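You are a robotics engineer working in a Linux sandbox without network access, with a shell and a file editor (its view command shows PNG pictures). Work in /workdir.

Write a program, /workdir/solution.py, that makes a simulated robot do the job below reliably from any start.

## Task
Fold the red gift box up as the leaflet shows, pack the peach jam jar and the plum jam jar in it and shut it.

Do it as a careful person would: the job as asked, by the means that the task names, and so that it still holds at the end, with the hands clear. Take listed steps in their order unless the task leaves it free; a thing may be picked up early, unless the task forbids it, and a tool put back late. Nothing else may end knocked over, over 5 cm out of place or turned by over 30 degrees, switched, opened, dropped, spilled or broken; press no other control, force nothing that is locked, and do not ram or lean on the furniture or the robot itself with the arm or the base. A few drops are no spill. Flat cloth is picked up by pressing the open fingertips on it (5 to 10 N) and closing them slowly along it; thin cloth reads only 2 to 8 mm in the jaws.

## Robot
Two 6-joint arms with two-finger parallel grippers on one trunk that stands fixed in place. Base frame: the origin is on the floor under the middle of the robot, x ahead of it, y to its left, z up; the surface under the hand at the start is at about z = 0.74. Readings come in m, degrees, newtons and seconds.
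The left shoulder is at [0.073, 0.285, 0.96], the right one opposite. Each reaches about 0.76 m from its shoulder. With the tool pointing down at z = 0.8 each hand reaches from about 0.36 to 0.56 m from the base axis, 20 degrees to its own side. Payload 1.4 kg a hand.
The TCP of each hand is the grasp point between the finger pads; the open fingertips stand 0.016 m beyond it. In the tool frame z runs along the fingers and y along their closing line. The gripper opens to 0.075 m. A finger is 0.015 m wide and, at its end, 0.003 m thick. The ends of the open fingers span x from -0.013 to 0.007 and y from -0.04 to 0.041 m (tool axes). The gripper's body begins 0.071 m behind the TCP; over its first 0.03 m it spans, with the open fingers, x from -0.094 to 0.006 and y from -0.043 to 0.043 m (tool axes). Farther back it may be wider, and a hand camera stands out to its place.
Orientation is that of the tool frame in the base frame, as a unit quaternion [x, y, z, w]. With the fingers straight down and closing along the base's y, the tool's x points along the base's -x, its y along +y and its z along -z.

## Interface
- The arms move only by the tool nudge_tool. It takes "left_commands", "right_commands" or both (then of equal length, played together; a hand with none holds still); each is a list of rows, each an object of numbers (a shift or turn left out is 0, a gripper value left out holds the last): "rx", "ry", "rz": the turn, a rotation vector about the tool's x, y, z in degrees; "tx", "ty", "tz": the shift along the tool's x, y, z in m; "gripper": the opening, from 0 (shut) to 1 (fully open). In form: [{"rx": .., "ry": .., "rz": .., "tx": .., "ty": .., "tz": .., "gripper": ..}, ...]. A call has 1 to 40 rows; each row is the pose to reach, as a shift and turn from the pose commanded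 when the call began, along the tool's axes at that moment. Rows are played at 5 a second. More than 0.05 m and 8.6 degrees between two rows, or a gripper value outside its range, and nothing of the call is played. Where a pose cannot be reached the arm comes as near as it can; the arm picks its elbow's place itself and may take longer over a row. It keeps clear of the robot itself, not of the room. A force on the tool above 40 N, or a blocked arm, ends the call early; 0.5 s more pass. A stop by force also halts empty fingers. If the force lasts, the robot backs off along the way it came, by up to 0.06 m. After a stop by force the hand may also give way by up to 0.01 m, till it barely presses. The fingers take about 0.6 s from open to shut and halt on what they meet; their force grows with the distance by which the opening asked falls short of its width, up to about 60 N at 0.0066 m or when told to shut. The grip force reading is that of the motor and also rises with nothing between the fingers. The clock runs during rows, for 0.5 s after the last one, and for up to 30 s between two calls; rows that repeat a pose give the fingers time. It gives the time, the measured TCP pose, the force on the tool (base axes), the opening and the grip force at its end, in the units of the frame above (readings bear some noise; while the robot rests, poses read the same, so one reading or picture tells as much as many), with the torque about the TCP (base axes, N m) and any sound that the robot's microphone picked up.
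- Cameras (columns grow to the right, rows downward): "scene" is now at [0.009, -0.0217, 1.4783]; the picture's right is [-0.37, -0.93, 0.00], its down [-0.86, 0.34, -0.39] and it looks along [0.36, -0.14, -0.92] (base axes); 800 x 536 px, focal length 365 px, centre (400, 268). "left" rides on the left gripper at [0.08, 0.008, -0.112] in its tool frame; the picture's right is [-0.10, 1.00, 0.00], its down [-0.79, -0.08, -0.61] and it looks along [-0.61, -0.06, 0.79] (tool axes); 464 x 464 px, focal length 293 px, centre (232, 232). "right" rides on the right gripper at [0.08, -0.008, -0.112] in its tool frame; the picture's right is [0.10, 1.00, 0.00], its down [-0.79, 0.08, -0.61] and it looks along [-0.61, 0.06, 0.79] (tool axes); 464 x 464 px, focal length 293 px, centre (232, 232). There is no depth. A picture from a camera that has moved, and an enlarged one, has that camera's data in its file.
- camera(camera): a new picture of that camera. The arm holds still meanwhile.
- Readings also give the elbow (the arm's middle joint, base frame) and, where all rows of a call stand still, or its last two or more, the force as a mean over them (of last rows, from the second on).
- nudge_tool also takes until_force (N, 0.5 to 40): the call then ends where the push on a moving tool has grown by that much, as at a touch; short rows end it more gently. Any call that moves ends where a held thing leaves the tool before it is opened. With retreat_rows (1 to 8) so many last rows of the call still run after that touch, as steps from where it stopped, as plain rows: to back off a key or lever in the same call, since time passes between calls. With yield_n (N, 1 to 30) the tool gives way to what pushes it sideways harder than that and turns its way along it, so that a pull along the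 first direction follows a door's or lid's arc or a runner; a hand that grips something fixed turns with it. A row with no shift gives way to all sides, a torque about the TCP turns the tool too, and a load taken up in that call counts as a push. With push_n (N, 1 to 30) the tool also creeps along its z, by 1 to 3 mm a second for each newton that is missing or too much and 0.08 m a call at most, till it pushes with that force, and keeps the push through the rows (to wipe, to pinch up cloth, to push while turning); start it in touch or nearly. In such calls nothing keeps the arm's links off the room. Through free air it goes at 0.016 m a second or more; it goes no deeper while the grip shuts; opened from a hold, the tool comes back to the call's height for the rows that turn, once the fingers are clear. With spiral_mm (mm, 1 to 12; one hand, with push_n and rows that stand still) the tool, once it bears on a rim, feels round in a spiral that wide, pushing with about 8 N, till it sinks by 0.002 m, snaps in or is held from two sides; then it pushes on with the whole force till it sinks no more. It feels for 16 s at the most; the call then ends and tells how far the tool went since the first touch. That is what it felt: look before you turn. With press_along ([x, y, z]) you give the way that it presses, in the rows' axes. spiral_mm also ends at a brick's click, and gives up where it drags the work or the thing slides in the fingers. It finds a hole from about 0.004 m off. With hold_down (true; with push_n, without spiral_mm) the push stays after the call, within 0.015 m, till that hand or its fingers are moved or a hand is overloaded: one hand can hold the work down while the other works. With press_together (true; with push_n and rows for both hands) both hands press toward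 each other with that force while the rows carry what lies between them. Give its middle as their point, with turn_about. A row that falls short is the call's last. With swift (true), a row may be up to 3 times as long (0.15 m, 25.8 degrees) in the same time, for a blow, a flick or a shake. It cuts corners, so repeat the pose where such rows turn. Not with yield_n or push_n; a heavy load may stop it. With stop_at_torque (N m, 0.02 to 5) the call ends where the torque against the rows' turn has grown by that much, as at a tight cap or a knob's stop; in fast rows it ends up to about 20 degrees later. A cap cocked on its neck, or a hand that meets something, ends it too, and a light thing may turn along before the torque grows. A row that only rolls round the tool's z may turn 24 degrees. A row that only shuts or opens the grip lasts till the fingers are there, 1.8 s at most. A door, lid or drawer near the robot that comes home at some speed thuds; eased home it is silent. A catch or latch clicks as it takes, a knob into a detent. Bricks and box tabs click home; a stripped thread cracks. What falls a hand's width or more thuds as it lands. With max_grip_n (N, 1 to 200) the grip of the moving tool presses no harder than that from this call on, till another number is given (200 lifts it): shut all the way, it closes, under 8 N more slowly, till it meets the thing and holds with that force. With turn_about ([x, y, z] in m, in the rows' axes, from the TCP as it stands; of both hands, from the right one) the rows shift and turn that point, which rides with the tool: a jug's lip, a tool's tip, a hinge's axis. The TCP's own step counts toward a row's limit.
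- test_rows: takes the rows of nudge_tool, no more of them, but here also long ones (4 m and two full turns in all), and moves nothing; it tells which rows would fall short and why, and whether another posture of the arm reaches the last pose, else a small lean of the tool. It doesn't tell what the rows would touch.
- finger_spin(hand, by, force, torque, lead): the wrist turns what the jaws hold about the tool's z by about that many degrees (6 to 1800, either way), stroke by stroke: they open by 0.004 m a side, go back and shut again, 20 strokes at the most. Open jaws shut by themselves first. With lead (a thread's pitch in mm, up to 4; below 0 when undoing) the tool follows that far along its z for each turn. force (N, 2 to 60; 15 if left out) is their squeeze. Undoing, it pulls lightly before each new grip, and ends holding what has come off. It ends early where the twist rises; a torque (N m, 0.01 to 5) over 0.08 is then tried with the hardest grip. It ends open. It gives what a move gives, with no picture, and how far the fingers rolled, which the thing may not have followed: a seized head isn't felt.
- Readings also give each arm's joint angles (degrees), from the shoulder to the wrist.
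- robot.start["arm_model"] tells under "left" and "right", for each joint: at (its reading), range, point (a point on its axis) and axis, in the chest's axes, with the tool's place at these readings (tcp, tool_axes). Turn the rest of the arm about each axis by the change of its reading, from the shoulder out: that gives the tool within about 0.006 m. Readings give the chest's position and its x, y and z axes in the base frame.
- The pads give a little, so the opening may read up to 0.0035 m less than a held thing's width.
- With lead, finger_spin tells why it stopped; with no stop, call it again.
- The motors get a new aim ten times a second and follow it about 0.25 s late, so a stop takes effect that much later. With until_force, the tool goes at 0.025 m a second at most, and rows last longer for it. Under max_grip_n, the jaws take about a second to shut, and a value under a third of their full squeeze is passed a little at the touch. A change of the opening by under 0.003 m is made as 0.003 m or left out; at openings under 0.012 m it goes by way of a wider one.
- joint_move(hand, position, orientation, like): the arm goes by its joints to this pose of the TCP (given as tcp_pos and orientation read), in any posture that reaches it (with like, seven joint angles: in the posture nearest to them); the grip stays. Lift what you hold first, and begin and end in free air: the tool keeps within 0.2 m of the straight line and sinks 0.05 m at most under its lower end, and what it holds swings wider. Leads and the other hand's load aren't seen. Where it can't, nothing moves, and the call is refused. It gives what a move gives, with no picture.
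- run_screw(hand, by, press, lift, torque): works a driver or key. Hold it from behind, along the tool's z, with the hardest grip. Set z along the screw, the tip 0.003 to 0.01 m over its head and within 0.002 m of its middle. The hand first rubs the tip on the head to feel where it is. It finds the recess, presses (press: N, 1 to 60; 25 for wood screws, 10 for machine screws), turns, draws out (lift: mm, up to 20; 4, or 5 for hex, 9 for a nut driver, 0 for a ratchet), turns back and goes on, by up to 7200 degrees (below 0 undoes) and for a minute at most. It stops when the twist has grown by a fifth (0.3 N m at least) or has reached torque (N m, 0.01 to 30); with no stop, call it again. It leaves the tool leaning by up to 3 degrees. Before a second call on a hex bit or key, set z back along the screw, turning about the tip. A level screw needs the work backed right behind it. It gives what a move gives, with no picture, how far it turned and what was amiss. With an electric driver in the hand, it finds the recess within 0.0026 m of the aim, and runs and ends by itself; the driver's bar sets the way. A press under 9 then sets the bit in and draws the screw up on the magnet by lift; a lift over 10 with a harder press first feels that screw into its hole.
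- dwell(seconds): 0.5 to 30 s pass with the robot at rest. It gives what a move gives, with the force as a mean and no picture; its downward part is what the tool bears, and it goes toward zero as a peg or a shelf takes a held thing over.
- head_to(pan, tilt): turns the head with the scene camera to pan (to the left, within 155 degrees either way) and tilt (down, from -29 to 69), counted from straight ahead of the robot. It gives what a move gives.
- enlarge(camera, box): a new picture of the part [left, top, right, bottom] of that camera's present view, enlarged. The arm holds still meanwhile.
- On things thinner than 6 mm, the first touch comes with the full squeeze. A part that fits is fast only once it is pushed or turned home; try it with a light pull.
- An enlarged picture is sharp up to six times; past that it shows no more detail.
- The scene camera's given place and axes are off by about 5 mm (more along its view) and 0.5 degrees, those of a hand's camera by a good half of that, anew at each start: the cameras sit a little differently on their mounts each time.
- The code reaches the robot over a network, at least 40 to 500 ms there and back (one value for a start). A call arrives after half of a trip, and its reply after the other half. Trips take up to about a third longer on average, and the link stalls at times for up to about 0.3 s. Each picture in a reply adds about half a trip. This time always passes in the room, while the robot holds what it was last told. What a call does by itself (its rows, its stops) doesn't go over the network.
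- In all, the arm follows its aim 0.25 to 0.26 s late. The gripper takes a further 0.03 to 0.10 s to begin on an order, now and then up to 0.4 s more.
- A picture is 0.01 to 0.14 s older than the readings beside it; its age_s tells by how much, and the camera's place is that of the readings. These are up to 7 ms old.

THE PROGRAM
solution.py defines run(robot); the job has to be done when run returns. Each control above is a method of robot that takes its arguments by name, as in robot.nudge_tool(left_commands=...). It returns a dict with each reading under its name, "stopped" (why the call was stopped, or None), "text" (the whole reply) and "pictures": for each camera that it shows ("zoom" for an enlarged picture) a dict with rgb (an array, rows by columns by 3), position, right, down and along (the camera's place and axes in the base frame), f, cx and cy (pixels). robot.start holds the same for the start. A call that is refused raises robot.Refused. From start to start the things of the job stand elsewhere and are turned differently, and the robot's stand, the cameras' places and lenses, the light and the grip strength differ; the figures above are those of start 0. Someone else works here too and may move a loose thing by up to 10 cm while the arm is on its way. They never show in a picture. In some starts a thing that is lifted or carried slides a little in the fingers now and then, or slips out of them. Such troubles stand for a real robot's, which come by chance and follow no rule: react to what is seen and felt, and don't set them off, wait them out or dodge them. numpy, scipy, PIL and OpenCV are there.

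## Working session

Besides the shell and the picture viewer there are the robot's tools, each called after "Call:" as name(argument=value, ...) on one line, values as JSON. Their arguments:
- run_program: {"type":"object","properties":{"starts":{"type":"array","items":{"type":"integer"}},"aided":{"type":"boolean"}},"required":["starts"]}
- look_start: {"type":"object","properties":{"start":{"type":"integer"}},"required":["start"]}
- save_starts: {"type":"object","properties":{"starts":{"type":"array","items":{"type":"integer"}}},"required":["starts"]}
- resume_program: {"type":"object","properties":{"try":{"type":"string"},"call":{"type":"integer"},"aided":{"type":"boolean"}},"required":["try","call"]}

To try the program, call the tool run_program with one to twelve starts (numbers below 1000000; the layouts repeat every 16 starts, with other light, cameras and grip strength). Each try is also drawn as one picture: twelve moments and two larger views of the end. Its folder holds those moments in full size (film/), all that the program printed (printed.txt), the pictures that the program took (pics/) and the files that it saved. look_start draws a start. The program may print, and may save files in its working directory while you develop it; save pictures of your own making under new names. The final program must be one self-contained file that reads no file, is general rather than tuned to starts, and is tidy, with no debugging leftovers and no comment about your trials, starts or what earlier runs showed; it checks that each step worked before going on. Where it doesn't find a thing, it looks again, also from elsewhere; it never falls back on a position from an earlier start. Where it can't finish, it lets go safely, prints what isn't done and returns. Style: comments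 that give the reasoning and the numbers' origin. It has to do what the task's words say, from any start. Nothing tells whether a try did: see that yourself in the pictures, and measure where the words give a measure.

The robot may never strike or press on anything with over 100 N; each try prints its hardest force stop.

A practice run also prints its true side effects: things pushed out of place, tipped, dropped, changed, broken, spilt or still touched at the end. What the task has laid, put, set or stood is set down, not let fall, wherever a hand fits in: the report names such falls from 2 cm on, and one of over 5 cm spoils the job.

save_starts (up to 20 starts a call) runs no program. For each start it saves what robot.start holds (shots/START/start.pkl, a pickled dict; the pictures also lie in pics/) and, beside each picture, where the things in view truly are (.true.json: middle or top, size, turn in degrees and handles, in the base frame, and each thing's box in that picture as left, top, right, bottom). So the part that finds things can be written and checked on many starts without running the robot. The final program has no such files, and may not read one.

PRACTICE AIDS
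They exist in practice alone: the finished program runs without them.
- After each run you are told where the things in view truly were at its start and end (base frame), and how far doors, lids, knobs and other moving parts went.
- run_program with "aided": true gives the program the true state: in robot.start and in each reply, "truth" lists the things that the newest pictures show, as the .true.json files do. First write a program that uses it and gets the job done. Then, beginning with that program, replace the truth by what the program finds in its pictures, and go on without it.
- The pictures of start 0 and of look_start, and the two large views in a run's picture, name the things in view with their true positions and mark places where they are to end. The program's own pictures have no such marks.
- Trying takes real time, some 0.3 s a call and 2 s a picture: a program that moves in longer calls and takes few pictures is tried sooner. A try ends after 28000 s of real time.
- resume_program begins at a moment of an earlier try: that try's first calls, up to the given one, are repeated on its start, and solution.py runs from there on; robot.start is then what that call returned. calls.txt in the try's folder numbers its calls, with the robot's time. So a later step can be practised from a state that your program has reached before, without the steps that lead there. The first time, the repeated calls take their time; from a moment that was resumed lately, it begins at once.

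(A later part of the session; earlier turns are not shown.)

Call:
resume_program(try="066_start311", call=293, aided=true)

```text
start 311: the program ran to its end; ended at 757 s after 35 calls; force stops 0; side effects: none; picture: runs/068_start311/film.png
truly, at the start (base frame, m): red gift box middle [0.398, -0.094, 0.741], turned 178.0 degrees; peach jam jar middle [0.338, 0.173, 0.761], turned 95.0 degrees; red gift box inside top [0.398, -0.098, 0.743], turned 178.0 degrees; plum jam jar middle [0.26, -0.433, 0.761], turned -97.0 degrees; red gift box right lid wing middle [0.285, -0.27, 0.741], turned to 0.0 degrees (shut 90.0, open 0.0); red gift box lid middle [0.392, -0.274, 0.741], turned to -0.0 degrees (shut 90.0, open 0.0); red gift box tuck flap middle [0.389, -0.359, 0.741], turned to -0.0 degrees (shut 90.0, open 0.0); red gift box right back ear middle [0.28, -0.179, 0.741], turned to 0.0 degrees (shut 90.0, open 0.0); red gift box back wall middle [0.395, -0.185, 0.741], turned to -0.0 degrees (shut 90.0, open 0.0); red gift box right front ear middle [0.286, -0.001, 0.741], turned to -0.0 degrees (shut 90.0, open 0.0); red gift box left lid wing middle [0.499, -0.277, 0.741], turned to 0.0 degrees (shut 90.0, open 0.0); red gift box right outer wall middle [0.271, -0.09, 0.741], turned to -0.0 degrees (shut 90.0, open 0.0); red gift box right wall top middle [0.233, -0.089, 0.741], turned to 0.0 degrees (shut 90.0, open 0.0); red gift box front wall middle [0.401, -0.004, 0.741], turned to 0.0 degrees (shut 90.0, open 0.0); red gift box left back ear middle [0.51, -0.187, 0.741], turned to 0.0 degrees (shut 90.0, open 0.0); red gift box right inner wall middle [0.197, -0.088, 0.741], turned to 0.0 degrees (shut 90.0, open 0.0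)
truly, at the end (base frame, m): red gift box middle [0.461, -0.008, 0.741], turned -97.0 degrees; peach jam jar middle [0.457, 0.028, 0.764], turned 87.0 degrees; red gift box inside top [0.465, -0.009, 0.743], turned -97.0 degrees; red gift box right wall top middle [0.449, -0.098, 0.81], turned to 89.1 degrees (shut 90.0, open 0.0)
truly, parts that move: red gift box right lid wing turns from 90 (shut) to 0 (open) degrees: 0 at the start, 0 to 172 on the way, 160.5 at the end; red gift box lid turns from 90 (shut) to 0 (open) degrees: -0 at the start, -1.9 to 91.3 on the way, 91.3 at the end; red gift box tuck flap turns from 90 (shut) to 0 (open) degrees: -0 at the start, -0.2 to 114.7 on the way, 88.3 at the end; red gift box right back ear turns from 90 (shut) to 0 (open) degrees: 0 at the start, 0 to 172 on the way, 89.5 at the end; red gift box back wall turns from 90 (shut) to 0 (open) degrees: -0 at the start, -0 to 91.2 on the way, 91.1 at the end; red gift box right front ear turns from 90 (shut) to 0 (open) degrees: -0 at the start, -73.4 to 165.7 on the way, 89.5 at the end; red gift box left lid wing turns from 90 (shut) to 0 (open) degrees: 0 at the start, 0 to 172 on the way, 100.3 at the end; red gift box right outer wall turns from 90 (shut) to 0 (open) degrees: -0 at the start, -0.3 to 90.4 on the way, 89.6 at the end
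shut lid
```

```bash
cd /workdir; cut -c1-215 $(ls -d runs/*_start311 | tail -1)/log.txt
```

```text
== shut_lid call 295 t664 cpu1 [414.   2.] -89 front=90 back=89 LFE=88 LBE=103 LO=89 LT=80 LI=99 RFE=95 RBE=101 RO=96 RT=81 RI=99 | jars {} {'peach': -41, 'plum': 31}
FIT shut_lid.hold ['left', 3, 45, -1] 
see confirm 1 0.65 [1.4 0.1] -0.5 {'LI': 10, 'LBE': 16, 'LT': -11, 'RT': -9}
pinched l t674 tip [-67.4  60.2 153.7] err [-1.4 -0.7  3.8] F [-0.1 -0.3  1.3] w2.4/58 | back=89 front=89 LBE=90 LFE=90 LI=89 LO=90 LT=90 lid=-2 RT=89 | box [ 0. -1.] 1 0
led l t675 tip [-66.6  67.5 154.5] err [-0.6  6.6  4.5] F [ 0.5  3.2 -0.1] w2.4/58 | back=90 front=89 LBE=90 LFE=90 LI=89 LO=90 LT=90 RT=89 | box [ 0. 10.] -1 0
FIT shut_lid.first_wing ['left', [30, -1]] 
wing 54 r t685 tip [111.2  44.1 132.4] err [-1.2 -3.9 -3.1] F [ 1.5  1.5 -1.1] w49.6/0 | LBE=90 LI=89 LT=90 LW=2 RBE=90 RFE=90 RI=90 RO=90 RT=89 RW=62 | box [1. 7.] -2 0
wing 108 r t687 tip [ 70.2  44.1 136.7] err [-2.5  0.2  1. ] F [ 2.3  1.9 -0.7] w59.2/0 | back=90 LBE=90 LT=90 RBE=90 RFE=90 RI=90 RO=90 RT=89 RW=109 | box [1. 7.] -1 0
wing 162 r t690 tip [ 42.8  53.8 136.4] err [2.3 0.9 1.2] F [ 1.4 -1.1  0.2] w18.4/0 | back=91 LBE=90 LT=90 RBE=90 RFE=90 RI=90 RO=90 RT=89 RW=160 | box [-0.  4.] -1 0
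wing flat r t692 tip [ 43.3  57.3 136.6] err [3.3 0.5 1.5] F [1.5 0.1 1.3] w7.5/49 | back=90 LBE=90 LI=90 LT=90 lid=-2 RBE=90 RI=90 RO=90 RT=89 RW=172 | box [-0.  2.] -1 0
FIT shut_lid.last_wings ['left', {'left': (20, 1)}] 
wing 53 l t706 tip [-109.7   42.8  134. ] err [ 2.6 -5.2 -1.5] F [-0.9  1.7 -0.4] w49.3/0 | back=90 LBE=90 LI=90 LO=90 LT=90 LW=66 RBE=90 RI=90 RT=89 RW=172 | box [-3.  3.] -2 0
wing 107 l t708 tip [-69.4  44.1 138.3] err [3.1 0.  2.7] F [-2.   1.4  0.1] w59.2/0 | back=90 LBE=90 LI=90 LO=90 LT=90 LW=110 RBE=90 RI=90 RT=89 RW=172 | box [-3.  3.] -2 0
wing 161 l t711 tip [-43.3  53.9 136.3] err [-2.6  1.2  1. ] F [-0.5 -0.9 -0.8] w18.0/0 | back=90 LBE=90 LI=90 LO=90 LT=90 LW=161 lid=-2 RBE=90 RI=90 RT=89 RW=172 | box [-3.  1.] -1 0
wing flat l t713 tip [-43.2  57.7 136. ] err [-3.2  0.9  0.9] F [-2.  -1.3  0.6] w7.8/47 | back=90 LBE=90 LI=90 LO=90 LT=90 LW=172 RBE=90 RI=90 RT=89 RW=172 | box [-2.  1.] -1 0
led r t716 tip [ 42.    4.2 114.8] err [ 2.  -3.9  2.4] F [ 2.4 -0.7  0.4] w7.5/49 | LBE=90 LFE=90 LI=90 LO=90 LT=90 LW=172 lid=45 RI=90 RO=90 RT=89 RW=172 | box [-1. -2.] -1 0
FIT tuck_in ['.', 'left', 0, 15, 1] 
wing free l t719 tip [-114.3    8.4  111.1] err [ 0.7  0.3 -1.4] F [ 0.  -1.7  0.2] w19.7/0 | LBE=90 LFE=90 LI=90 LO=90 LT=90 LW=100 lid=44 RI=90 RO=90 RT=89 RW=172 | box [-3.  0.] -2 0
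tuck 41 l t727 tip [-42.  -48.  156.2] err [ 0.  -5.1 -3. ] F [-0.7  0.   3.5] w46.9/0 | back=91 front=90 LT=90 LW=100 lid=44 RBE=90 RFE=90 RI=90 RO=90 RT=89 RW=172 tuck=47 | box [-4.  0.] -1 0
tuck stop l t730 tip [-45.5  -8.8 114.9] err [-3.5 -1.8 -3.8] F [-1.4 -6.8  0.2] w56.4/3 | LFE=90 LI=90 LT=90 LW=100 lid=43 RBE=90 RFE=90 RI=90 RO=90 RT=89 RW=172 tuck=115 | box [-3.  2.] -5 1
tuck in l t732 tip [-46.2 -16.6  93. ] err [-4.2  2.4 -3.3] F [ 0.3 -2.4 -1.3] w56.4/2 | front=90 LFE=90 LT=90 LW=100 lid=60 RBE=90 RFE=90 RI=90 RO=90 RT=89 RW=172 tuck=115 | box [-1.  3.] -8 2
on lid l t736 tip [-39.4 -36.4 100.3] err [2.6 5.  5.1] F [-0.9  0.1  2.3] w66.6/1 | front=89 LFE=90 LT=90 LW=100 lid=63 RBE=90 RFE=90 RI=90 RO=90 RT=89 RW=172 tuck=106 | box [-0.  7.] -10 0
wing free r t738 tip [113.5  -3.8  93.2] err [-1.5 -1.1 -1.9] F [-1.4  0.  -1.5] w20.4/0 | front=89 LFE=90 LT=90 LW=100 lid=63 RBE=90 RFE=90 RI=90 RO=90 RT=89 RW=122 tuck=106 | box [-0.  7.] -9 0
pressed l t743 tip [-41.8 -48.2  61.3] err [ 0.2  2.4 -2.2] F [ 1.1  1.4 11. ] w66.6/2 | front=89 LFE=90 LT=90 LW=100 lid=91 RBE=90 RFE=90 RI=90 RO=90 RT=89 RW=160 tuck=88 | box [-0.  7.] -9 0
left l t745 tip [-41.9 -48.9  91. ] err [ 0.1  1.6 -2.5] F [ 0.6  0.2 -0.4] w66.3/0 | front=89 LFE=90 LT=90 LW=100 lid=91 RBE=90 RFE=90 RI=90 RO=90 RT=89 RW=160 tuck=88 | box [-0.  7.] -9 0
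see look 2 0.80 [ 1.3 -0.9] -0.5 {'RT': -9}
== done call 328 t754 cpu10 [448.  -0.] -97 front=90 back=91 lid=90 tuck=90 LFE=93 LBE=105 LO=89 LT=79 LI=99 LW=105 RFE=95 RBE=101 RO=90 RT=81 RI=99 RW=75 | jars {} {'peach': -41, 'plum': 31}
```

```bash
cd /workdir; ls dev; wc -l dev/*.py; cat dev/mk.sh; cat dev/r1.py
```

```text
all.py
body.pkl
body.py
cal.py
ck
colfit.py
core.py
dry.py
dryall.sh
ed.py
end.py
errs.pkl
ev.py
final.py
geo.py
kin.py
l.sh
mc.py
mk.sh
model.py
mont.py
old
pnp.pkl
pnp.py
r1.py
rect.py
rect2.py
s.sh
sight.py
steps.py
sum.sh
t1.py
top.py
truth.py
v.sh
vis.py
     4 dev/all.py
    24 dev/body.py
    49 dev/cal.py
    40 dev/colfit.py
   679 dev/core.py
   108 dev/dry.py
     8 dev/ed.py
    22 dev/end.py
    24 dev/ev.py
     8 dev/final.py
    14 dev/geo.py
    28 dev/kin.py
    53 dev/mc.py
   109 dev/model.py
    13 dev/mont.py
    28 dev/pnp.py
    12 dev/r1.py
    15 dev/rect.py
    19 dev/rect2.py
   437 dev/sight.py
   822 dev/steps.py
    11 dev/t1.py
    15 dev/top.py
    95 dev/truth.py
    15 dev/vis.py
  2652 total
#!/bin/bash
cd /workdir; cat dev/core.py dev/sight.py dev/truth.py dev/steps.py dev/$1.py > solution.py


def main(robot):
    if robot.start['t'] > 740 and startno() == 311:
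        b = resume(robot, '066_start311', 293)
        b.reply = robot.start
        b.home()
        b.box = b.box.folded({'lid': 90, 'tuck': 90, 'left wing': 100, 'right wing': 100})
        look(b, 'lid', 'tuck', 'left wing', 'right wing')
    else:
        b = resume(robot, '066_start%d' % startno(), {311: 293, 312: 317}[startno()])
    work(b)
```

```bash
cd /workdir; cat dev/steps.py
```

```text
# ---------------------------------------------------------------- ways of touching the card

def heel(R, opening=0.0):
    """How far the lowest corner of the fingertips (11 by 3 mm each) lies below their middle."""
    return 5.5 * abs(R[2, 0]) + (3 + opening / 2) * abs(R[2, 1])


def hands_along(direction):
    """Both hands, first the one on whose side this direction points."""
    return ('left', 'right') if direction[1] > 0 else ('right', 'left')


def stances(n):
    """Ways for a hand to press on the card while its wrist leaves room for the other one."""
    own = -Y * SIDE[n]
    out = [turn(Z, -a * SIDE[n]) @ own for a in (40, 10, -20)]
    return ([(leaning(o, o, 32), 40) for o in out] + [(leaning(-X, own, 30), 0)]
            + [(leaning(o, o, 20), 40) for o in out] + [(leaning(-X, own, 15), 0)])


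def brace(b, n, spot, R, opening, force=16):
    """Pins the blank to the table, where it slides at about a third of this force."""
    rest = Pose(spot + Z * (CARD + heel(R, opening)), R, opening)
    b.travel(n, rest.but(Z * 25))
    confirm(b)
    b.go(n, [rest.but(Z * 5), rest.but(-Z, force=-2 * Z), rest.but(force=-force * Z)], step=6)
    show(b, n, 'brace')


def unbrace(b, n):
    free = b.arms[n].aim.but(force=(0, 0, 0))
    b.go(n, [free, free.but(Z * 30)], step=25)


def braced(b, n, poses, **options):
    """Moves one hand while the bracing one resists 40 % of its level push.

    The table's friction takes the rest. Without that share the soft bracing arm would give way.
    """
    hold = b.arms[OTHER[n]].aim
    poses = [row[0] for row in b.arms[n].rows(poses, options.pop('step', 12), 7)]
    b.move({n: poses, OTHER[n]: [hold.but(force=hold.force * Z - 0.4 * p.force * (1, 1, 0)) for p in poses]},
           step=48, deg=8.4, **options)


def steadied(b, n, poses, share, **options):
    """Moves one hand while the other one, which has the lid in its grip, keeps with the lid and resists that push."""
    poses = [row[0] for row in b.arms[n].rows(poses, 12, 7)]
    holds = [carried(b.arms[OTHER[n]].aim, b.box, p.box or b.box, on='lid') for p in poses]
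    b.move({n: poses, OTHER[n]: [hold.but(force=-share * p.force, lever=p.p - hold.p) for hold, p in zip(holds, poses)]},
           step=48, deg=8.4, **options)


def crease_moment(name, angle):
    """N mm to bend a crease of this card: it yields at 13 degrees, with 1.15 for each mm of its length."""
    return 1.15 * np.ptp(OUTLINE[PANEL[name]] @ AXIS[PANEL[name]][:2]) * min(angle / 13, 1)


def swung(axis, angle):
    """The directions along a panel, away from its crease, and of its inner face."""
    along = cross(Z, axis) * cosd(angle) + Z * sind(angle)
    return along, cross(axis, along)


def lift_edge(b, n, name, crease, width, camera, pitch, push):
    """Raises a flat panel by friction on its edge, far enough for the crease to keep a gap.

    One pad, down on the table, pushes the edge toward the crease and carries it up some 30 degrees.
    The push has to be over twice the bending force, as the pad's friction is about 0.45. A lean of
    10 degrees keeps the other finger above the card. Tells whether the edge went along.
    """
    axis = b.box.R @ AXIS[PANEL[name]]
    out = cross(Z, axis)
    R = turn(axis, -10) @ leaning(camera, camera, pitch)
    pad = R[:, 1] * np.sign(R[:, 1] @ out) * 20

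    def at(angle, gap=0.0, up=0.0, push=0.0, down=0.0):
        along, inward = swung(axis, angle)
        force = inward * crease_moment(name, angle) / width * (push > 0) - along * push - Z * down
        return Pose(crease + along * width + out * gap + Z * (heel(R) + up) - pad, R, 40, force)

    b.travel(n, at(0, 7, 20))
    b.go(n, [at(0, 7, 4)] + [at(0, 7, -1, down=1.5)] * 2, step=5)
    felt = np.clip(b.arms[n].p[2] - at(0).p[2], -3, 5)   # how much higher than expected the table is
    braced(b, n, [at(0, 0, felt, f, 2) for f in np.linspace(1, push, 8)] + [at(0, 0, felt, push, 1)]
           + [at(a, 0, felt, push) for a in range(0, 39, 2)] + [at(38, 0, felt, push)])
    show(b, n, 'lifted')
    carried_up = np.linalg.norm(b.arms[n].lag) < 15
    braced(b, n, [at(a, 0, felt, f) for a, f in zip((30, 22, 16, 14), np.linspace(push, 0, 5)[1:])] + [at(14, 10, 12)])
    show(b, n, 'let go')
    return carried_up


def fold_over(b, n, name, crease, width, camera, pitch, most, press):
    """Wedges the shut fingers under a raised edge and folds the panel right over.

    The fingers lean 30 degrees all the way: first their back carries the edge, pushing it toward
    the crease so that it cannot slide off; from 60 degrees on their tip pushes the panel's face.
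    Below 45 degrees the edge sticks to the finger, so only from there on do the fingers go deeper.
    """
    box, axis = b.box, b.box.R @ AXIS[PANEL[name]]
    R = turn(axis, -30) @ leaning(camera, camera, pitch)
    ahead = turn(axis, -30) @ -Z
    under = cross(axis, ahead)
    start = max(box[name] - 5, 370 / width)   # the edge is at least 6.5 mm up
    shallow = np.clip((width * sind(start) - heel(R)) / cosd(30), 6, 16)

    def at(angle, gap=0.0, force=0.0):
        along, inward = swung(axis, angle)
        edge = crease + Z * CARD / 2 + along * width - inward * CARD / 2
        depth = np.interp(angle, (45, 75), (shallow, 16))
        if angle < 60:
            p = edge + ahead * depth + under * (3 + depth / 10 + gap)
        else:
            p = edge - along * depth - inward * (gap + 3 * abs(inward @ under))
        p[2] = max(p[2], TABLE + heel(R))
        return Pose(p, R, 0, force * (inward - along * np.interp(angle, (25, 60, 110), (1.2, 0.25, 0))),
                    box.folded({name: angle}))

    b.travel(n, at(start, 18).but(Z * 25))
    b.go(n, [at(start, 18), at(start, 2), at(start, force=1.5)], step=8)
    show(b, n, 'wedged')
    bend = crease_moment(name, 90) / (width - 12)
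    angles = np.arange(start + 4, most, 6)
    for part in filter(len, np.split(angles, np.searchsorted(angles, [58, 82]))):   # with two stops to check
        braced(b, n, [at(a, 0, np.interp(a, (0, 13, 130, most), (0, bend, bend, press * 0.7))) for a in part])
        show(b, n, 'fold %.0f' % part[-1])
        if part[-1] < 110 and np.linalg.norm(b.arms[n].lag) > 30:
            raise Failed('the finger is stuck on the edge of the %s' % name)
    braced(b, n, [at(most, 0, press)] * 3)
    show(b, n, 'flat')
    rest = rest_angle(most)
    back = [at(a, 0, bend * (a - rest) / (most - rest)) for a in np.arange(most - 10, rest, -12)]
    braced(b, n, back + [at(rest, 6), at(rest, 12).but(Z * 30, box=box.folded({name: rest}))])
    show(b, n, 'rest')


def astride(box, name, u, v, side, pitch):
    """The fingertips at a point of a standing panel, one on each face, the wrist leaning along it."""
    camera = side * cross(Z, level(box.axes(name)[:, 2]))
    return Pose(box.at(u, v, CARD / 2, name), leaning(camera, camera, pitch))


def pinch(b, n, pose, opening=30, depth=45, grip=50, alone=False):
    """Takes a panel by its faces. A box that the other hand doesn't hold may have been moved."""
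    b.travel(n, pose.back(depth, opening))
    if alone:
        confirm(b)
    b.go(n, [pose.but(opening=opening)], step=12)
    b.go(n, [pose] * 3, max_grip_n=grip)
    show(b, n, 'pinched')
    if not 0.8 < b.arms[n].width < 12:   # one to three thicknesses, less the pads' give
        raise Failed('the %s hand missed the card' % n)
    b.arms[n].holding = pose


def unpinch(b, n, opening=26, back=50, up=0):
    held, b.arms[n].holding = b.arms[n].aim, None
    b.go(n, [held.but(force=held.force / 2)] + [held.back(0, opening)] * 3 + [held.back(back, opening).but(Z * up)],
         max_grip_n=200)


def carried(grip, before, after, force=(0, 0, 0), on='floor'):
    """The pose of a hand that holds a panel fast while the box goes from one state to another."""
    (R0, t0), (R1, t1) = ((box.axes(on), box.at(0, 0, 0, on)) for box in (before, after))
    Q = R1 @ R0.T
    return Pose(t1 + Q @ (grip.p - t0), Q @ grip.R, grip.opening, force, after)


# ---------------------------------------------------------------- moving things about

def fitted(b, box):
    """The box moved toward the robot as far as is needed to keep it off the leaflet."""
    over = max(box.corners()[:, 0].max() - (b.room - 10), 0)
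    return box.placed(box.t[0] - over, box.t[1], box.yaw)


def lies_at(b, x, yaw):
    """Whether the box is near enough to a place. After a plan has not fitted, it has to be nearer."""
    goal, (shift, angle) = fitted(b, b.box.placed(x, 0, yaw)), (10, 3) if b.unfit % 2 else (25, 8)
    return np.linalg.norm(goal.t - b.box.t) < shift and abs(wrap(yaw - b.box.yaw)) < angle


def slide(b, x, yaw):
    """Slides the box toward a place in front of the robot by a panel that stands, as far as one grip goes."""
    box, goal = b.box, fitted(b, b.box.placed(x, 0, yaw))
    change = np.array([*(goal.t - box.t)[:2], wrap(yaw - box.yaw)])

    def stroke(share, name, u, v, n, side, pitch):
        grip = astride(box, name, u, v, side, pitch)
        count = int(np.abs(change * share / (25, 25, 6)).max()) + 2
        states = [fitted(b, box.placed(*(np.array([*box.t[:2], box.yaw]) + change * f)))
                  for f in np.linspace(0, share, count + 1)[1:]]
        pinch(b, n, grip, alone=True)
        b.go(n, [carried(grip, box, state) for state in states], step=15, deg=4)
        show(b, n, 'slid')
        unpinch(b, n)
        b.park(n)

    handles = [('front', u, -100) for u in (45, -45) if box['front'] > 70]
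    handles += [(side + ' back ear', 118 * s, 88) for side, s in SIDE.items()
                if box[side + ' back ear'] > 70 and not handles]
    b.first(stroke, [(share, *handle, n, side, pitch) for share in (1, 0.6, 0.3) for pitch in (0, 15, -15, 30)
                     for handle in handles for n in hands_along(box.at(*handle[1:], 0, handle[0])) for side in (1, -1)])
    look(b)


def shove(b):
    """Pushes the flat blank toward the middle of the table, both fingertips trailing at one of its edges."""
    box = b.box
    wanted = fitted(b, box.placed(WORK_X + 25, 0, box.yaw)).t - box.t

    def push(edge, ahead, opening, n, pitch):
        R, way = leaning(ahead, ahead, pitch), ahead * min(wanted @ ahead, 200)
        start = Pose(edge - ahead * 5.5 * cosd(pitch) + Z * heel(R), R, opening, Z * -2.5)
        b.travel(n, start.but(Z * 25 - ahead * 10, force=(0, 0, 0)))
        confirm(b)
        b.go(n, [start.but(-ahead * 10)] * 2, step=6)
        end = start.but(way, force=ahead * 2 - Z * 2.5, box=box.placed(*(box.t + way)[:2], box.yaw))
        b.go(n, [start.but(force=end.force), end, end.but(Z * 25 - ahead * 8, force=(0, 0, 0))], step=8)
        show(b, n, 'shoved')
        b.park(n)

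    edges = [(box.at(0, -124.4), box.V, 60), (box.at(0, 296.5), -box.V, 60)]
    edges += [(box.at(u * s, v), -s * box.U, 26) for u, v in ((142, 85), (77.2, 256)) for s in SIDE.values()]
    edges = sorted((edge for edge in edges if wanted @ edge[1] > 20), key=lambda edge: -wanted @ edge[1])
    b.first(push, [(*edge, n, pitch) for edge in edges for n in hands_along(edge[0]) for pitch in (8, 20, 0, 32)])
    look(b)


def take_jar(b, n, name, R, height):
    """Grips a jar, after a last look at it with the hand's camera, and returns the grip's pose."""
    place = b.jars[name]
    b.travel(n, Pose(place + Z * height, R, 75).back(60))
    if not b.rehearsing:
        place, plain = spot_jar(hand_view(b, n)[0], name, place, 40)
        jarlog(b, name, place, plain)
        if plain < 0.3 or np.linalg.norm(place - b.jars[name]) > 15:
            raise Moved('the %s jar has been moved' % name)
    b.jars = {k: p for k, p in b.jars.items() if k != name}
    grip = Pose(place + Z * height, R, 0)
    b.go(n, [grip.back(45, 75), grip.but(opening=75)], step=12)
    b.go(n, [grip] * 3, max_grip_n=30)
    show(b, n, 'jar')
    if not b.rehearsing and abs(b.arms[n].width - 2 * JAR_RADIUS) > 5:
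        raise Failed('the %s hand missed the %s jar' % (n, name))
    b.arms[n].holding = grip
    return grip


def leave_jar(b, n, down, opening, away):
    """Sets the jar down with a light push, so that it stands before the fingers open."""
    b.go(n, [down.but(Z * 8), down.but(Z * 4)] + [down.but(-Z, force=-2 * Z)] * 2, step=12)
    show(b, n, 'down')
    b.arms[n].holding = None
    b.go(n, [down.but(opening=opening)] * 3 + [down.but(away, opening)], step=15, max_grip_n=200)


def shift_jar(b, name, n):
    """Sets a jar aside, out of the circle that the blank sweeps, carrying it just clear of the flat card."""
    goal = np.array([max(350, b.room - 420), -450 * SIDE[n], TABLE])

    def carry(heading, pitch):
        camera = turn(Z, heading) @ -X
        grip = take_jar(b, n, name, leaning(camera, camera, pitch), 12)
        down = grip.but((goal - grip.p) * (1, 1, 0))
        b.go(n, [grip.but(Z * 14), down.but(Z * 14)], step=15)
        leave_jar(b, n, down, 75, -60 * grip.R[:, 2])
        b.jars = {**b.jars, name: goal}
        b.park(n)

    b.first(carry, [(heading, pitch) for pitch in (0, 15, -15, 30) for heading in (0, 45, -45, 90, -90)])


# ---------------------------------------------------------------- the creases

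def raise_panel(b, name, places, width, holds, push, most, press):
    """Lifts a flat panel's edge and folds it over, so that it springs back to upright.

    places are pairs of a point on the crease and a point for the other hand to press on, with one
    of the forces in holds. push lifts the edge; press holds the panel down at the angle most.
    """
    axis, parent = b.box.R @ AXIS[PANEL[name]], PANELS[PANEL[name]][1]
    postures = [(s * axis, pitch) for pitch in (0, 8, -8, 16, -16, 24) for s in (1, -1)]

    def work(spot, anchor, n, R, opening, hold):
        crease = b.box.at(*spot, 0, parent)
        brace(b, OTHER[n], b.box.at(*anchor, 0, parent), R, opening, hold)
        if b.box[name] < 14:
            b.box = b.box.folded({name: 0})
            for _ in range(3):   # an edge that has slipped off stays up a little, and then gives a better hold
                if b.first(lambda *posture: lift_edge(b, n, name, crease, width, *posture, push), postures):
                    break
            b.box = b.box.folded({name: 10})
        b.first(lambda *posture: fold_over(b, n, name, crease, width, *posture, most, press), postures)
        unbrace(b, OTHER[n])
        b.park(n, OTHER[n])

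    hands = hands_along(b.box.at(*places[0][0]) + cross(Z, axis) * width - b.box.at(*places[0][1]))
    b.first(work, [(*place, n, *stance, hold) for hold in holds for n in hands for place in places
                   for stance in stances(OTHER[n])])


def raise_back_ear(b, side):
    """Folded flat, to 174 degrees, an ear comes to rest at 93. Each new attempt pushes harder."""
    s, name = SIDE[side], side + ' back ear'
    push = min(6 + b.tries[raise_back_ear, side], 10)
    raise_panel(b, name, [((90 * s, 82), (u * s, 85)) for u in (-30, -70)], 52, (16, 13), push, 174, 7)
    look(b, 'left back ear', 'right back ear')
< truncated lines 312-496 >
...   raise Failed('the tabs of the %s wall have not clicked' % n)

    def seat(clamp):
        """Presses on the wall's top with the palm, the fingers being loose guides, till both tabs are in."""
        b.go(n, [clamp.but(-Z * 3)] * 4, max_grip_n=6, touch=PALM)
        for z, f, lever in ((6, 5, 20), (12, 6, 20), (14, 12, 70), (15, 18, 80), (16, 24, 80), (17, 26, 80)):
            b.go(n, [clamp.but(-Z * z, force=(box.V * 0.25 - Z) * f, lever=-clamp.R[:, 2] * lever)] * 3, touch=PALM)
            show(b, n, 'press %d' % f)
            if f > 20 and b.clicks >= latched:
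                break

    b.first(work, [(pitch, steep) for pitch in (26, 30, 22, 35) for steep in (40, 32)])


def raise_walls(b):
    """Raises the back wall and rolls in the side walls, which lock the ears and so hold the box together."""
    if len(b.box.flat_sides()) == 1:
        n = OTHER[b.box.flat_sides()[0]]
        grip = astride(b.box, n + ' outer', 120 * SIDE[n], 30, SIDE[n], 45).but(-b.box.U * SIDE[n] * 3)
        pinch(b, n, grip, 26, 80, 60, alone=True)
    else:
        holder = raise_back(b)
        n = OTHER[holder]
        roll_side(b, n)
        unpinch(b, holder)
        b.park(holder)
        look(b, 'back')
        checkpoint(b, 'side1')
    roll_side(b, OTHER[n])
    for n in SIDE:
        unpinch(b, n, 26, 60, 35)
    b.park()
    look(b, 'left outer', 'right outer')


# ---------------------------------------------------------------- packing and shutting

def pack_jar(b, name, n):
    """Sets a jar into this hand's half of the box. The hand leans back from the standing lid.

    The jars' middles are 62 mm apart, which leaves 8 mm between them. A jar stays just above the
    table till it is beside the box, and passes 14 mm over the wall.
    """
    s = SIDE[n]
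    u = s * np.clip(62 + s * min(b.packed.values(), default=-31 * s), 31, 50)

    def carry(pitch, heading):
        box, camera = b.box, turn(Z, heading * s) @ -X
        grip = take_jar(b, n, name, leaning(camera, camera, pitch), 15)
        confirm(b)
        down = Pose(box.at(u, 0, CARD + 15), leaning(-box.V, -box.V, pitch))
        beside = down.but(box.U * s * 150 - box.V * 30 + Z * 10)
        b.go(n, [grip.but(Z * 13), beside], step=20, deg=5)
        b.go(n, [beside.but(Z * 72), down.but(Z * 82), down.but(Z * 82)], step=18)
        show(b, n, 'above')
        confirm(b)
        leave_jar(b, n, down, 63, Z * 70 - box.V * 15)
        b.park(n)

    try:
        b.first(carry, [(pitch, heading) for pitch in (26, 32, 38) for heading in (0, -30, 30, -60)])
    except Unfit:
        if not b.parked():
            raise
        shift_jar(b, name, n)
    look(b)


def on_face(box, name, u, v, R, opening, finger, force=0.0):
    """The pose that has one fingertip, the one toward finger, on a panel's outer face."""
    face = box.axes(name)[:, 2]
    tip = box.at(u, v, 0, name) - face * (5.5 * abs(R[:, 0] @ face) + 1.5 * abs(R[:, 1] @ face))
    return Pose(tip - R[:, 1] * np.sign(R[:, 1] @ finger) * (opening / 2 + 1.5), R, opening, face * force, box)


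def fork(box, name, u, v, R, margin, force):
    """One fingertip pushes a flap of the lid; the other one stays a margin behind the lid."""
    inward = box.axes('lid')[:, 2]
    shut = on_face(box, name, u, v, R, 0, inward)
    opening = max(((shut.p - box.at(0, 180, 0, 'lid')) @ inward + margin) / abs(R[:, 1] @ inward), 0)
    pose = on_face(box, name, u, v, R, opening, inward, force)
    return pose.but(force=pose.force - inward * min(pose.force @ inward, 0) * (margin < 3), box=box)


def from_side(box, n, steep, facing):
    """Tool axes for a hand that lies in the lid's plane and points inward and toward its hinge."""
    out, up, inward = (box.axes('lid') * (SIDE[n], 1, 1)).T
    ahead, closing = -out * cosd(steep) - up * sind(steep), inward * facing * SIDE[n]
    return np.c_[cross(closing, ahead), closing, ahead]


def fold_wings(b, postures):
    """Leads wings round their creases and clamps them flat on the lid.

    A single hand needs the other one to hold the lid; two hands steady each other. Where the lid
    is half down, the fingers go nearer to its tuck, to stay above the side walls.
    """
    box, names = b.box, list(postures)
    inward, start = box.axes('lid')[:, 2], min(box[n + ' wing'] for n in names)
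    u, v = (np.interp(box['lid'], (10, 40), place) for place in ((127, 121), (190, 203)))

    def at(n, angle, force=2.6):
        R, state = from_side(box, n, *postures[n]), box.folded({k + ' wing': angle for k in names})
        pose = fork(state, n + ' wing', u * SIDE[n], v, R, np.interp(angle, (105, 135), (16, 0)), force)
        return pose.but(inward * np.interp(angle, (0, 20, 90, 135), (0, 5, 5, 0)), box=state)

    def play(paths, share):
        if len(names) == 1:
            return steadied(b, names[0], paths[names[0]], share, max_grip_n=50)
        b.move(paths, max_grip_n=50)

    for n in names:
        first, off = at(n, start, 0), -box.axes(n + ' wing')[:, 2]
        b.travel(n, first.but(off * 16).back(45))
        b.go(n, [first.but(off * 16), first.but(off * 3)], step=12)
    for part in np.array_split(np.arange(start + 5, 165, 6), 3):
        play({n: [at(n, a) for a in part] for n in names}, 0.8)
        show(b, n, 'wing %.0f' % part[-1])
    flat = box.folded({n + ' wing': 172 for n in names})
    play({n: [Pose(box.at(40 * SIDE[n], v, 5, 'lid'), b.arms[n].aim.R, 0, box=flat)] * 4 for n in names}, 0)
    for n in names:
        show(b, n, 'wing flat')
        if not b.rehearsing and not 4.5 < b.arms[n].width < 12:   # two thicknesses of card
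            raise Failed('the %s wing is not in the jaws' % n)


def lead_lid(b, names, angle, x, yaw):
    """Turns the lid to an angle with the hands that hold it, and slides the box to a place meanwhile."""
    box = b.box
    now = np.array([*box.t[:2], box.yaw, box['lid']])
    change = np.array([x - now[0], -now[1], wrap(yaw - box.yaw), angle - now[3]])
    shares = np.linspace(0, 1, int(np.abs(change / (8, 8, 2, 4)).max()) + 2)[1:]
    states = [box.placed(*place).folded({'lid': a}) for *place, a in now + shares[:, None] * change]
    b.move({n: [carried(b.arms[n].aim, box, state, on='lid') for state in states] for n in names})
    show(b, names[0] if isinstance(names, list) else 'right', 'led')


def free_wing(b, n):
    """Draws a hand out sideways; the wing springs into the box."""
    loose, out = b.arms[n].aim.but(opening=20, force=(0, 0, 0)), b.box.U * SIDE[n]
    b.go(n, [loose] * 2 + [loose.but(out * 75, box=b.box.folded({n + ' wing': 92}))], step=12, max_grip_n=200)
    show(b, n, 'wing free')


def tuck_in(b, m, start, pitch, facing):
    """Folds the tuck, leads it in behind the front wall and presses the lid home.

    The folded tuck stands on the wings' ends at 115 degrees, and needs 108 to pass the wall. Its
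    push would slide the box away from a single hand, so the other one holds the lid till the tuck
    is inside, which it is from a lid angle of 58 degrees on.
    """
    box, n, own = b.box, OTHER[m], b.box.U * SIDE[m]
    R, u = turn(box.U, 18) @ leaning(own * facing, own, pitch), 42 * SIDE[m]

    def at(angle, force, lid=box['lid']):
        """While the tuck slopes toward its crease, the finger keeps well out on it."""
        return fork(box.folded({'lid': lid, 'tuck': angle}), 'tuck', u, np.interp(angle, (40, 90), (280, 273)),
                    turn(box.U, lid - box['lid']) @ R, 14, force)

    def on_lid(angle, force):
        return on_face(b.box.folded({'lid': angle, 'tuck': 90 + (90 - angle) * 0.6}), 'lid', u, 200, R, 66, box.V, force)

    free_wing(b, m)
    b.travel(m, at(start, 0).but(Z * 30))
    for force in (4.8, 6.2, 7.6):   # its crease needs 3.9 N at the finger's 46 mm
        b.go(m, [at(start, 0).but(Z * 4)], step=10)
        steadied(b, m, [at(start, force / 2)] + [at(a, force) for a in range(start + 6, 42, 7)], 1)
        show(b, m, 'tuck 41')
        if b.arms[m].lag[2] > -7:
            break
        steadied(b, m, [at(start, 0).but(Z * 20)], 1)
    else:
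        raise Failed('the tuck would not bend')
    steadied(b, m, [at(a, 4.6) for a in range(48, 119, 7)] + [at(118, 6)] * 2, 1)
    show(b, m, 'tuck stop')
    if np.linalg.norm(b.arms[m].lag) > 18:
        raise Failed('the finger has lost the tuck')
    steadied(b, m, [at(118, 6, lid) for lid in np.linspace(box['lid'], HAND_OVER, 9)[1:]], 1)
    show(b, m, 'tuck in')
    steadied(b, m, [at(110, 0, HAND_OVER)] + [on_lid(HAND_OVER, f) for f in (1, 3, 3)], 0)
    show(b, m, 'on lid')
    free_wing(b, n)
    b.go(m, [on_lid(a, f) for a, f in ((69, 3), (72, 3), (75, 4), (78, 4), (82, 4), (86, 5), (90, 6), (90, 10))]
         + [on_lid(90, 12)] * 12)
    show(b, m, 'pressed')
    unbrace(b, m)
    show(b, m, 'left')
    b.park()


HAND_OVER, LID_X = 65, 440


def shut_lid(b):
    """Folds the wings in, lowers the lid till they are between the side walls, and tucks it in."""
    postures = [(steep, facing) for steep in (30, 40, 20, 50) for facing in (-1, 1)]
    # The hand that holds the lid last turns its fingers' straight edge to the tuck. The slanting one would bar it.
    holding = [(30, -1), (25, -1), (20, -1), (35, -1), (14, -1)]
    # A half open lid is seen edge on, so after a first attempt the tuck may have any angle, even outward.
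    start = 0 if b.box['lid'] < 15 else -21
    b.box = b.box.folded({'tuck': start})

    def hold(m, yaw, *posture):
        """The other wrist will be near the end of its roll; each degree that the box is turned spares it two."""
        grip = Pose(b.box.at(66 * SIDE[m], 205, CARD / 2, 'lid'), from_side(b.box, m, *posture))
        pinch(b, m, grip, 36, 70, alone=True)
        lead_lid(b, [m], b.box['lid'], BOX_X, -90 - yaw * SIDE[m])
        b.first(first_wing, [(m, posture) for posture in holding])

    def first_wing(m, posture):
        fold_wings(b, {OTHER[m]: posture})
        unpinch(b, m, 32, 85)
        b.first(last_wings, [(m, {m: posture}) for posture in postures])

    def last_wings(m, hands):
        fold_wings(b, hands)
        lead_lid(b, SIDE, 47, LID_X, -90 - 2 * SIDE[m])
        b.first(tuck_in, [(b, m, start, pitch, facing) for pitch in (15, 25, 0) for facing in (1, -1)])

    flat = [m for m in SIDE if b.box[m + ' wing'] < 25]
    if flat:
        b.first(hold, [(m, yaw, steep, facing) for steep in (45, 35) for facing in (-1, 1) for yaw in (3, 6, 0) for m in flat])
    else:
        b.first(last_wings, [(m, {m: one, OTHER[m]: other}) for other in holding for one in postures for m in SIDE])
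    look(b, 'lid', 'tuck', 'left wing', 'right wing')


# ---------------------------------------------------------------- the whole job

WORK_X, BOX_X = 385, 403   # the floor's middle, where both hands reach all panels: flat, and with its walls up
JARS = ('peach', 'plum')


def let_go(b, n):
    """Frees a hand from whatever it touches. A jar is first put back where it was taken."""
    arm = b.arms[n]
    grip, arm.holding = arm.holding, None
    if grip and arm.width > 40:
        b.go(n, [arm.aim.but(force=(0, 0, 0)), grip.but(Z * max(arm.p[2] - grip.p[2], 14))], touch=HAND)
        leave_jar(b, n, grip, 75, Z * 60)
    elif np.linalg.norm(arm.p - PARK[n].p) > 40:
        loose = Pose(arm.p, arm.R, min(arm.width + 40, 75))
        b.first(lambda away: b.go(n, [loose] * 3 + [away], step=12, touch=HAND, max_grip_n=200),
                [(loose.back(80),), (loose.back(45).but(Z * 35),), (loose.but(Z * 70),), (loose.back(40),)])


def retreat(b):
    """Brings both hands clear of the work after a step has gone wrong."""
    for n in sorted(SIDE, key=lambda n: b.arms[n].holding is not None):
        for move in (let_go, Bot.park):
            try:
                move(b, n)
            except (Unfit, Failed, b.robot.Refused) as error:
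                print('    the %s hand could not be led away: %s' % (n, error))
                trouble(b, 'retreat', error)
    b.home()


def take_stock(b):
    """Finds the jars that are not in the box yet."""
    find_jars(b, [name for name in JARS if name not in b.packed])
    for name, place in b.jars.items():
        u, v, _ = b.box.R.T @ (place - b.box.t)
        if abs(u) < 65 and abs(v) < 35 and not b.box.flat_sides():
            b.packed[name] = u
    b.jars = {name: place for name, place in b.jars.items() if name not in b.packed}


def next_step(b):
    """The first thing that is still to be done, and its arguments, judged from what has been seen."""
    box, shots = b.box, min(len(arm.shots) for arm in b.arms.values())
    flat = box.flat_sides()
    middle = sum(b.jars.values()) / 2 if len(b.jars) == 2 else 0   # of two jars, each hand takes one
    hands = {name: hands_along(place - middle)[0] for name, place in b.jars.items()}
    if not b.jars and box['lid'] > 85:   # a lid whose tuck isn't in springs back to under 70 degrees
        return None
    if shots < 6:
        return calibrate, POSTURES, 20
    for name, place in b.jars.items():
        if flat and (abs(place[1]) < 420 or place[0] < 320):
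            return shift_jar, name, hands[name]
    if box['front'] < 75:
        return begin_folding,
    front_ears = [side for side in flat if box[side + ' front ear'] < 82]
    # With the leaflet near, the front wall is so close to the robot that each ear is turned away first.
    yaw = -90 + 45 * SIDE[front_ears[0]] if front_ears and b.room < 640 else -90
    x = WORK_X if box['back'] < 20 else BOX_X
    if not lies_at(b, x, yaw) and box['floor'] < 10 and box['lid'] < 20:
        return slide, x, yaw
    if not b.tries[calibrate, POSTURES[1::2], 4]:   # once more, now that the blank lies where the fine work is done
        return calibrate, POSTURES[1::2], 4
    if front_ears:
        return turn_front_ear, front_ears[0]
    for side in flat:
        if box[side + ' back ear'] < 83 - 5 * b.tries[raise_back_ear, side]:
            return raise_back_ear, side
    if flat:
        return raise_walls,
    for name in b.jars:
        return pack_jar, name, hands[name]
    return shut_lid,


def work(b):
    """Looks, does the next step, and looks again, till the box is shut."""
    while True:
        take_stock(b)
        step = next_step(b)
        checkpoint(b, step)
        if step is None:
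            return
        title = ' '.join([*step[0].__name__.split('_'), *(word for word in step[1:] if isinstance(word, str))])
        b.tries[step] += 1
        if b.tries[step] > 12:
            raise Failed('"%s" keeps failing' % title)
        print(title)
        # The balls are a little larger than the hand; where nothing fits, that allowance is given up.
        b.margin = -min(2 * b.unfit, 6)
        try:
            step[0](b, *step[1:])
            b.unfit = 0
        except (Unfit, Failed, Moved, b.robot.Refused) as error:
            print('    broken off:', error)
            trouble(b, step[0].__name__, error)
            b.unfit += isinstance(error, Unfit)
            retreat(b)
            look(b, *loose_panels(b.box))
```

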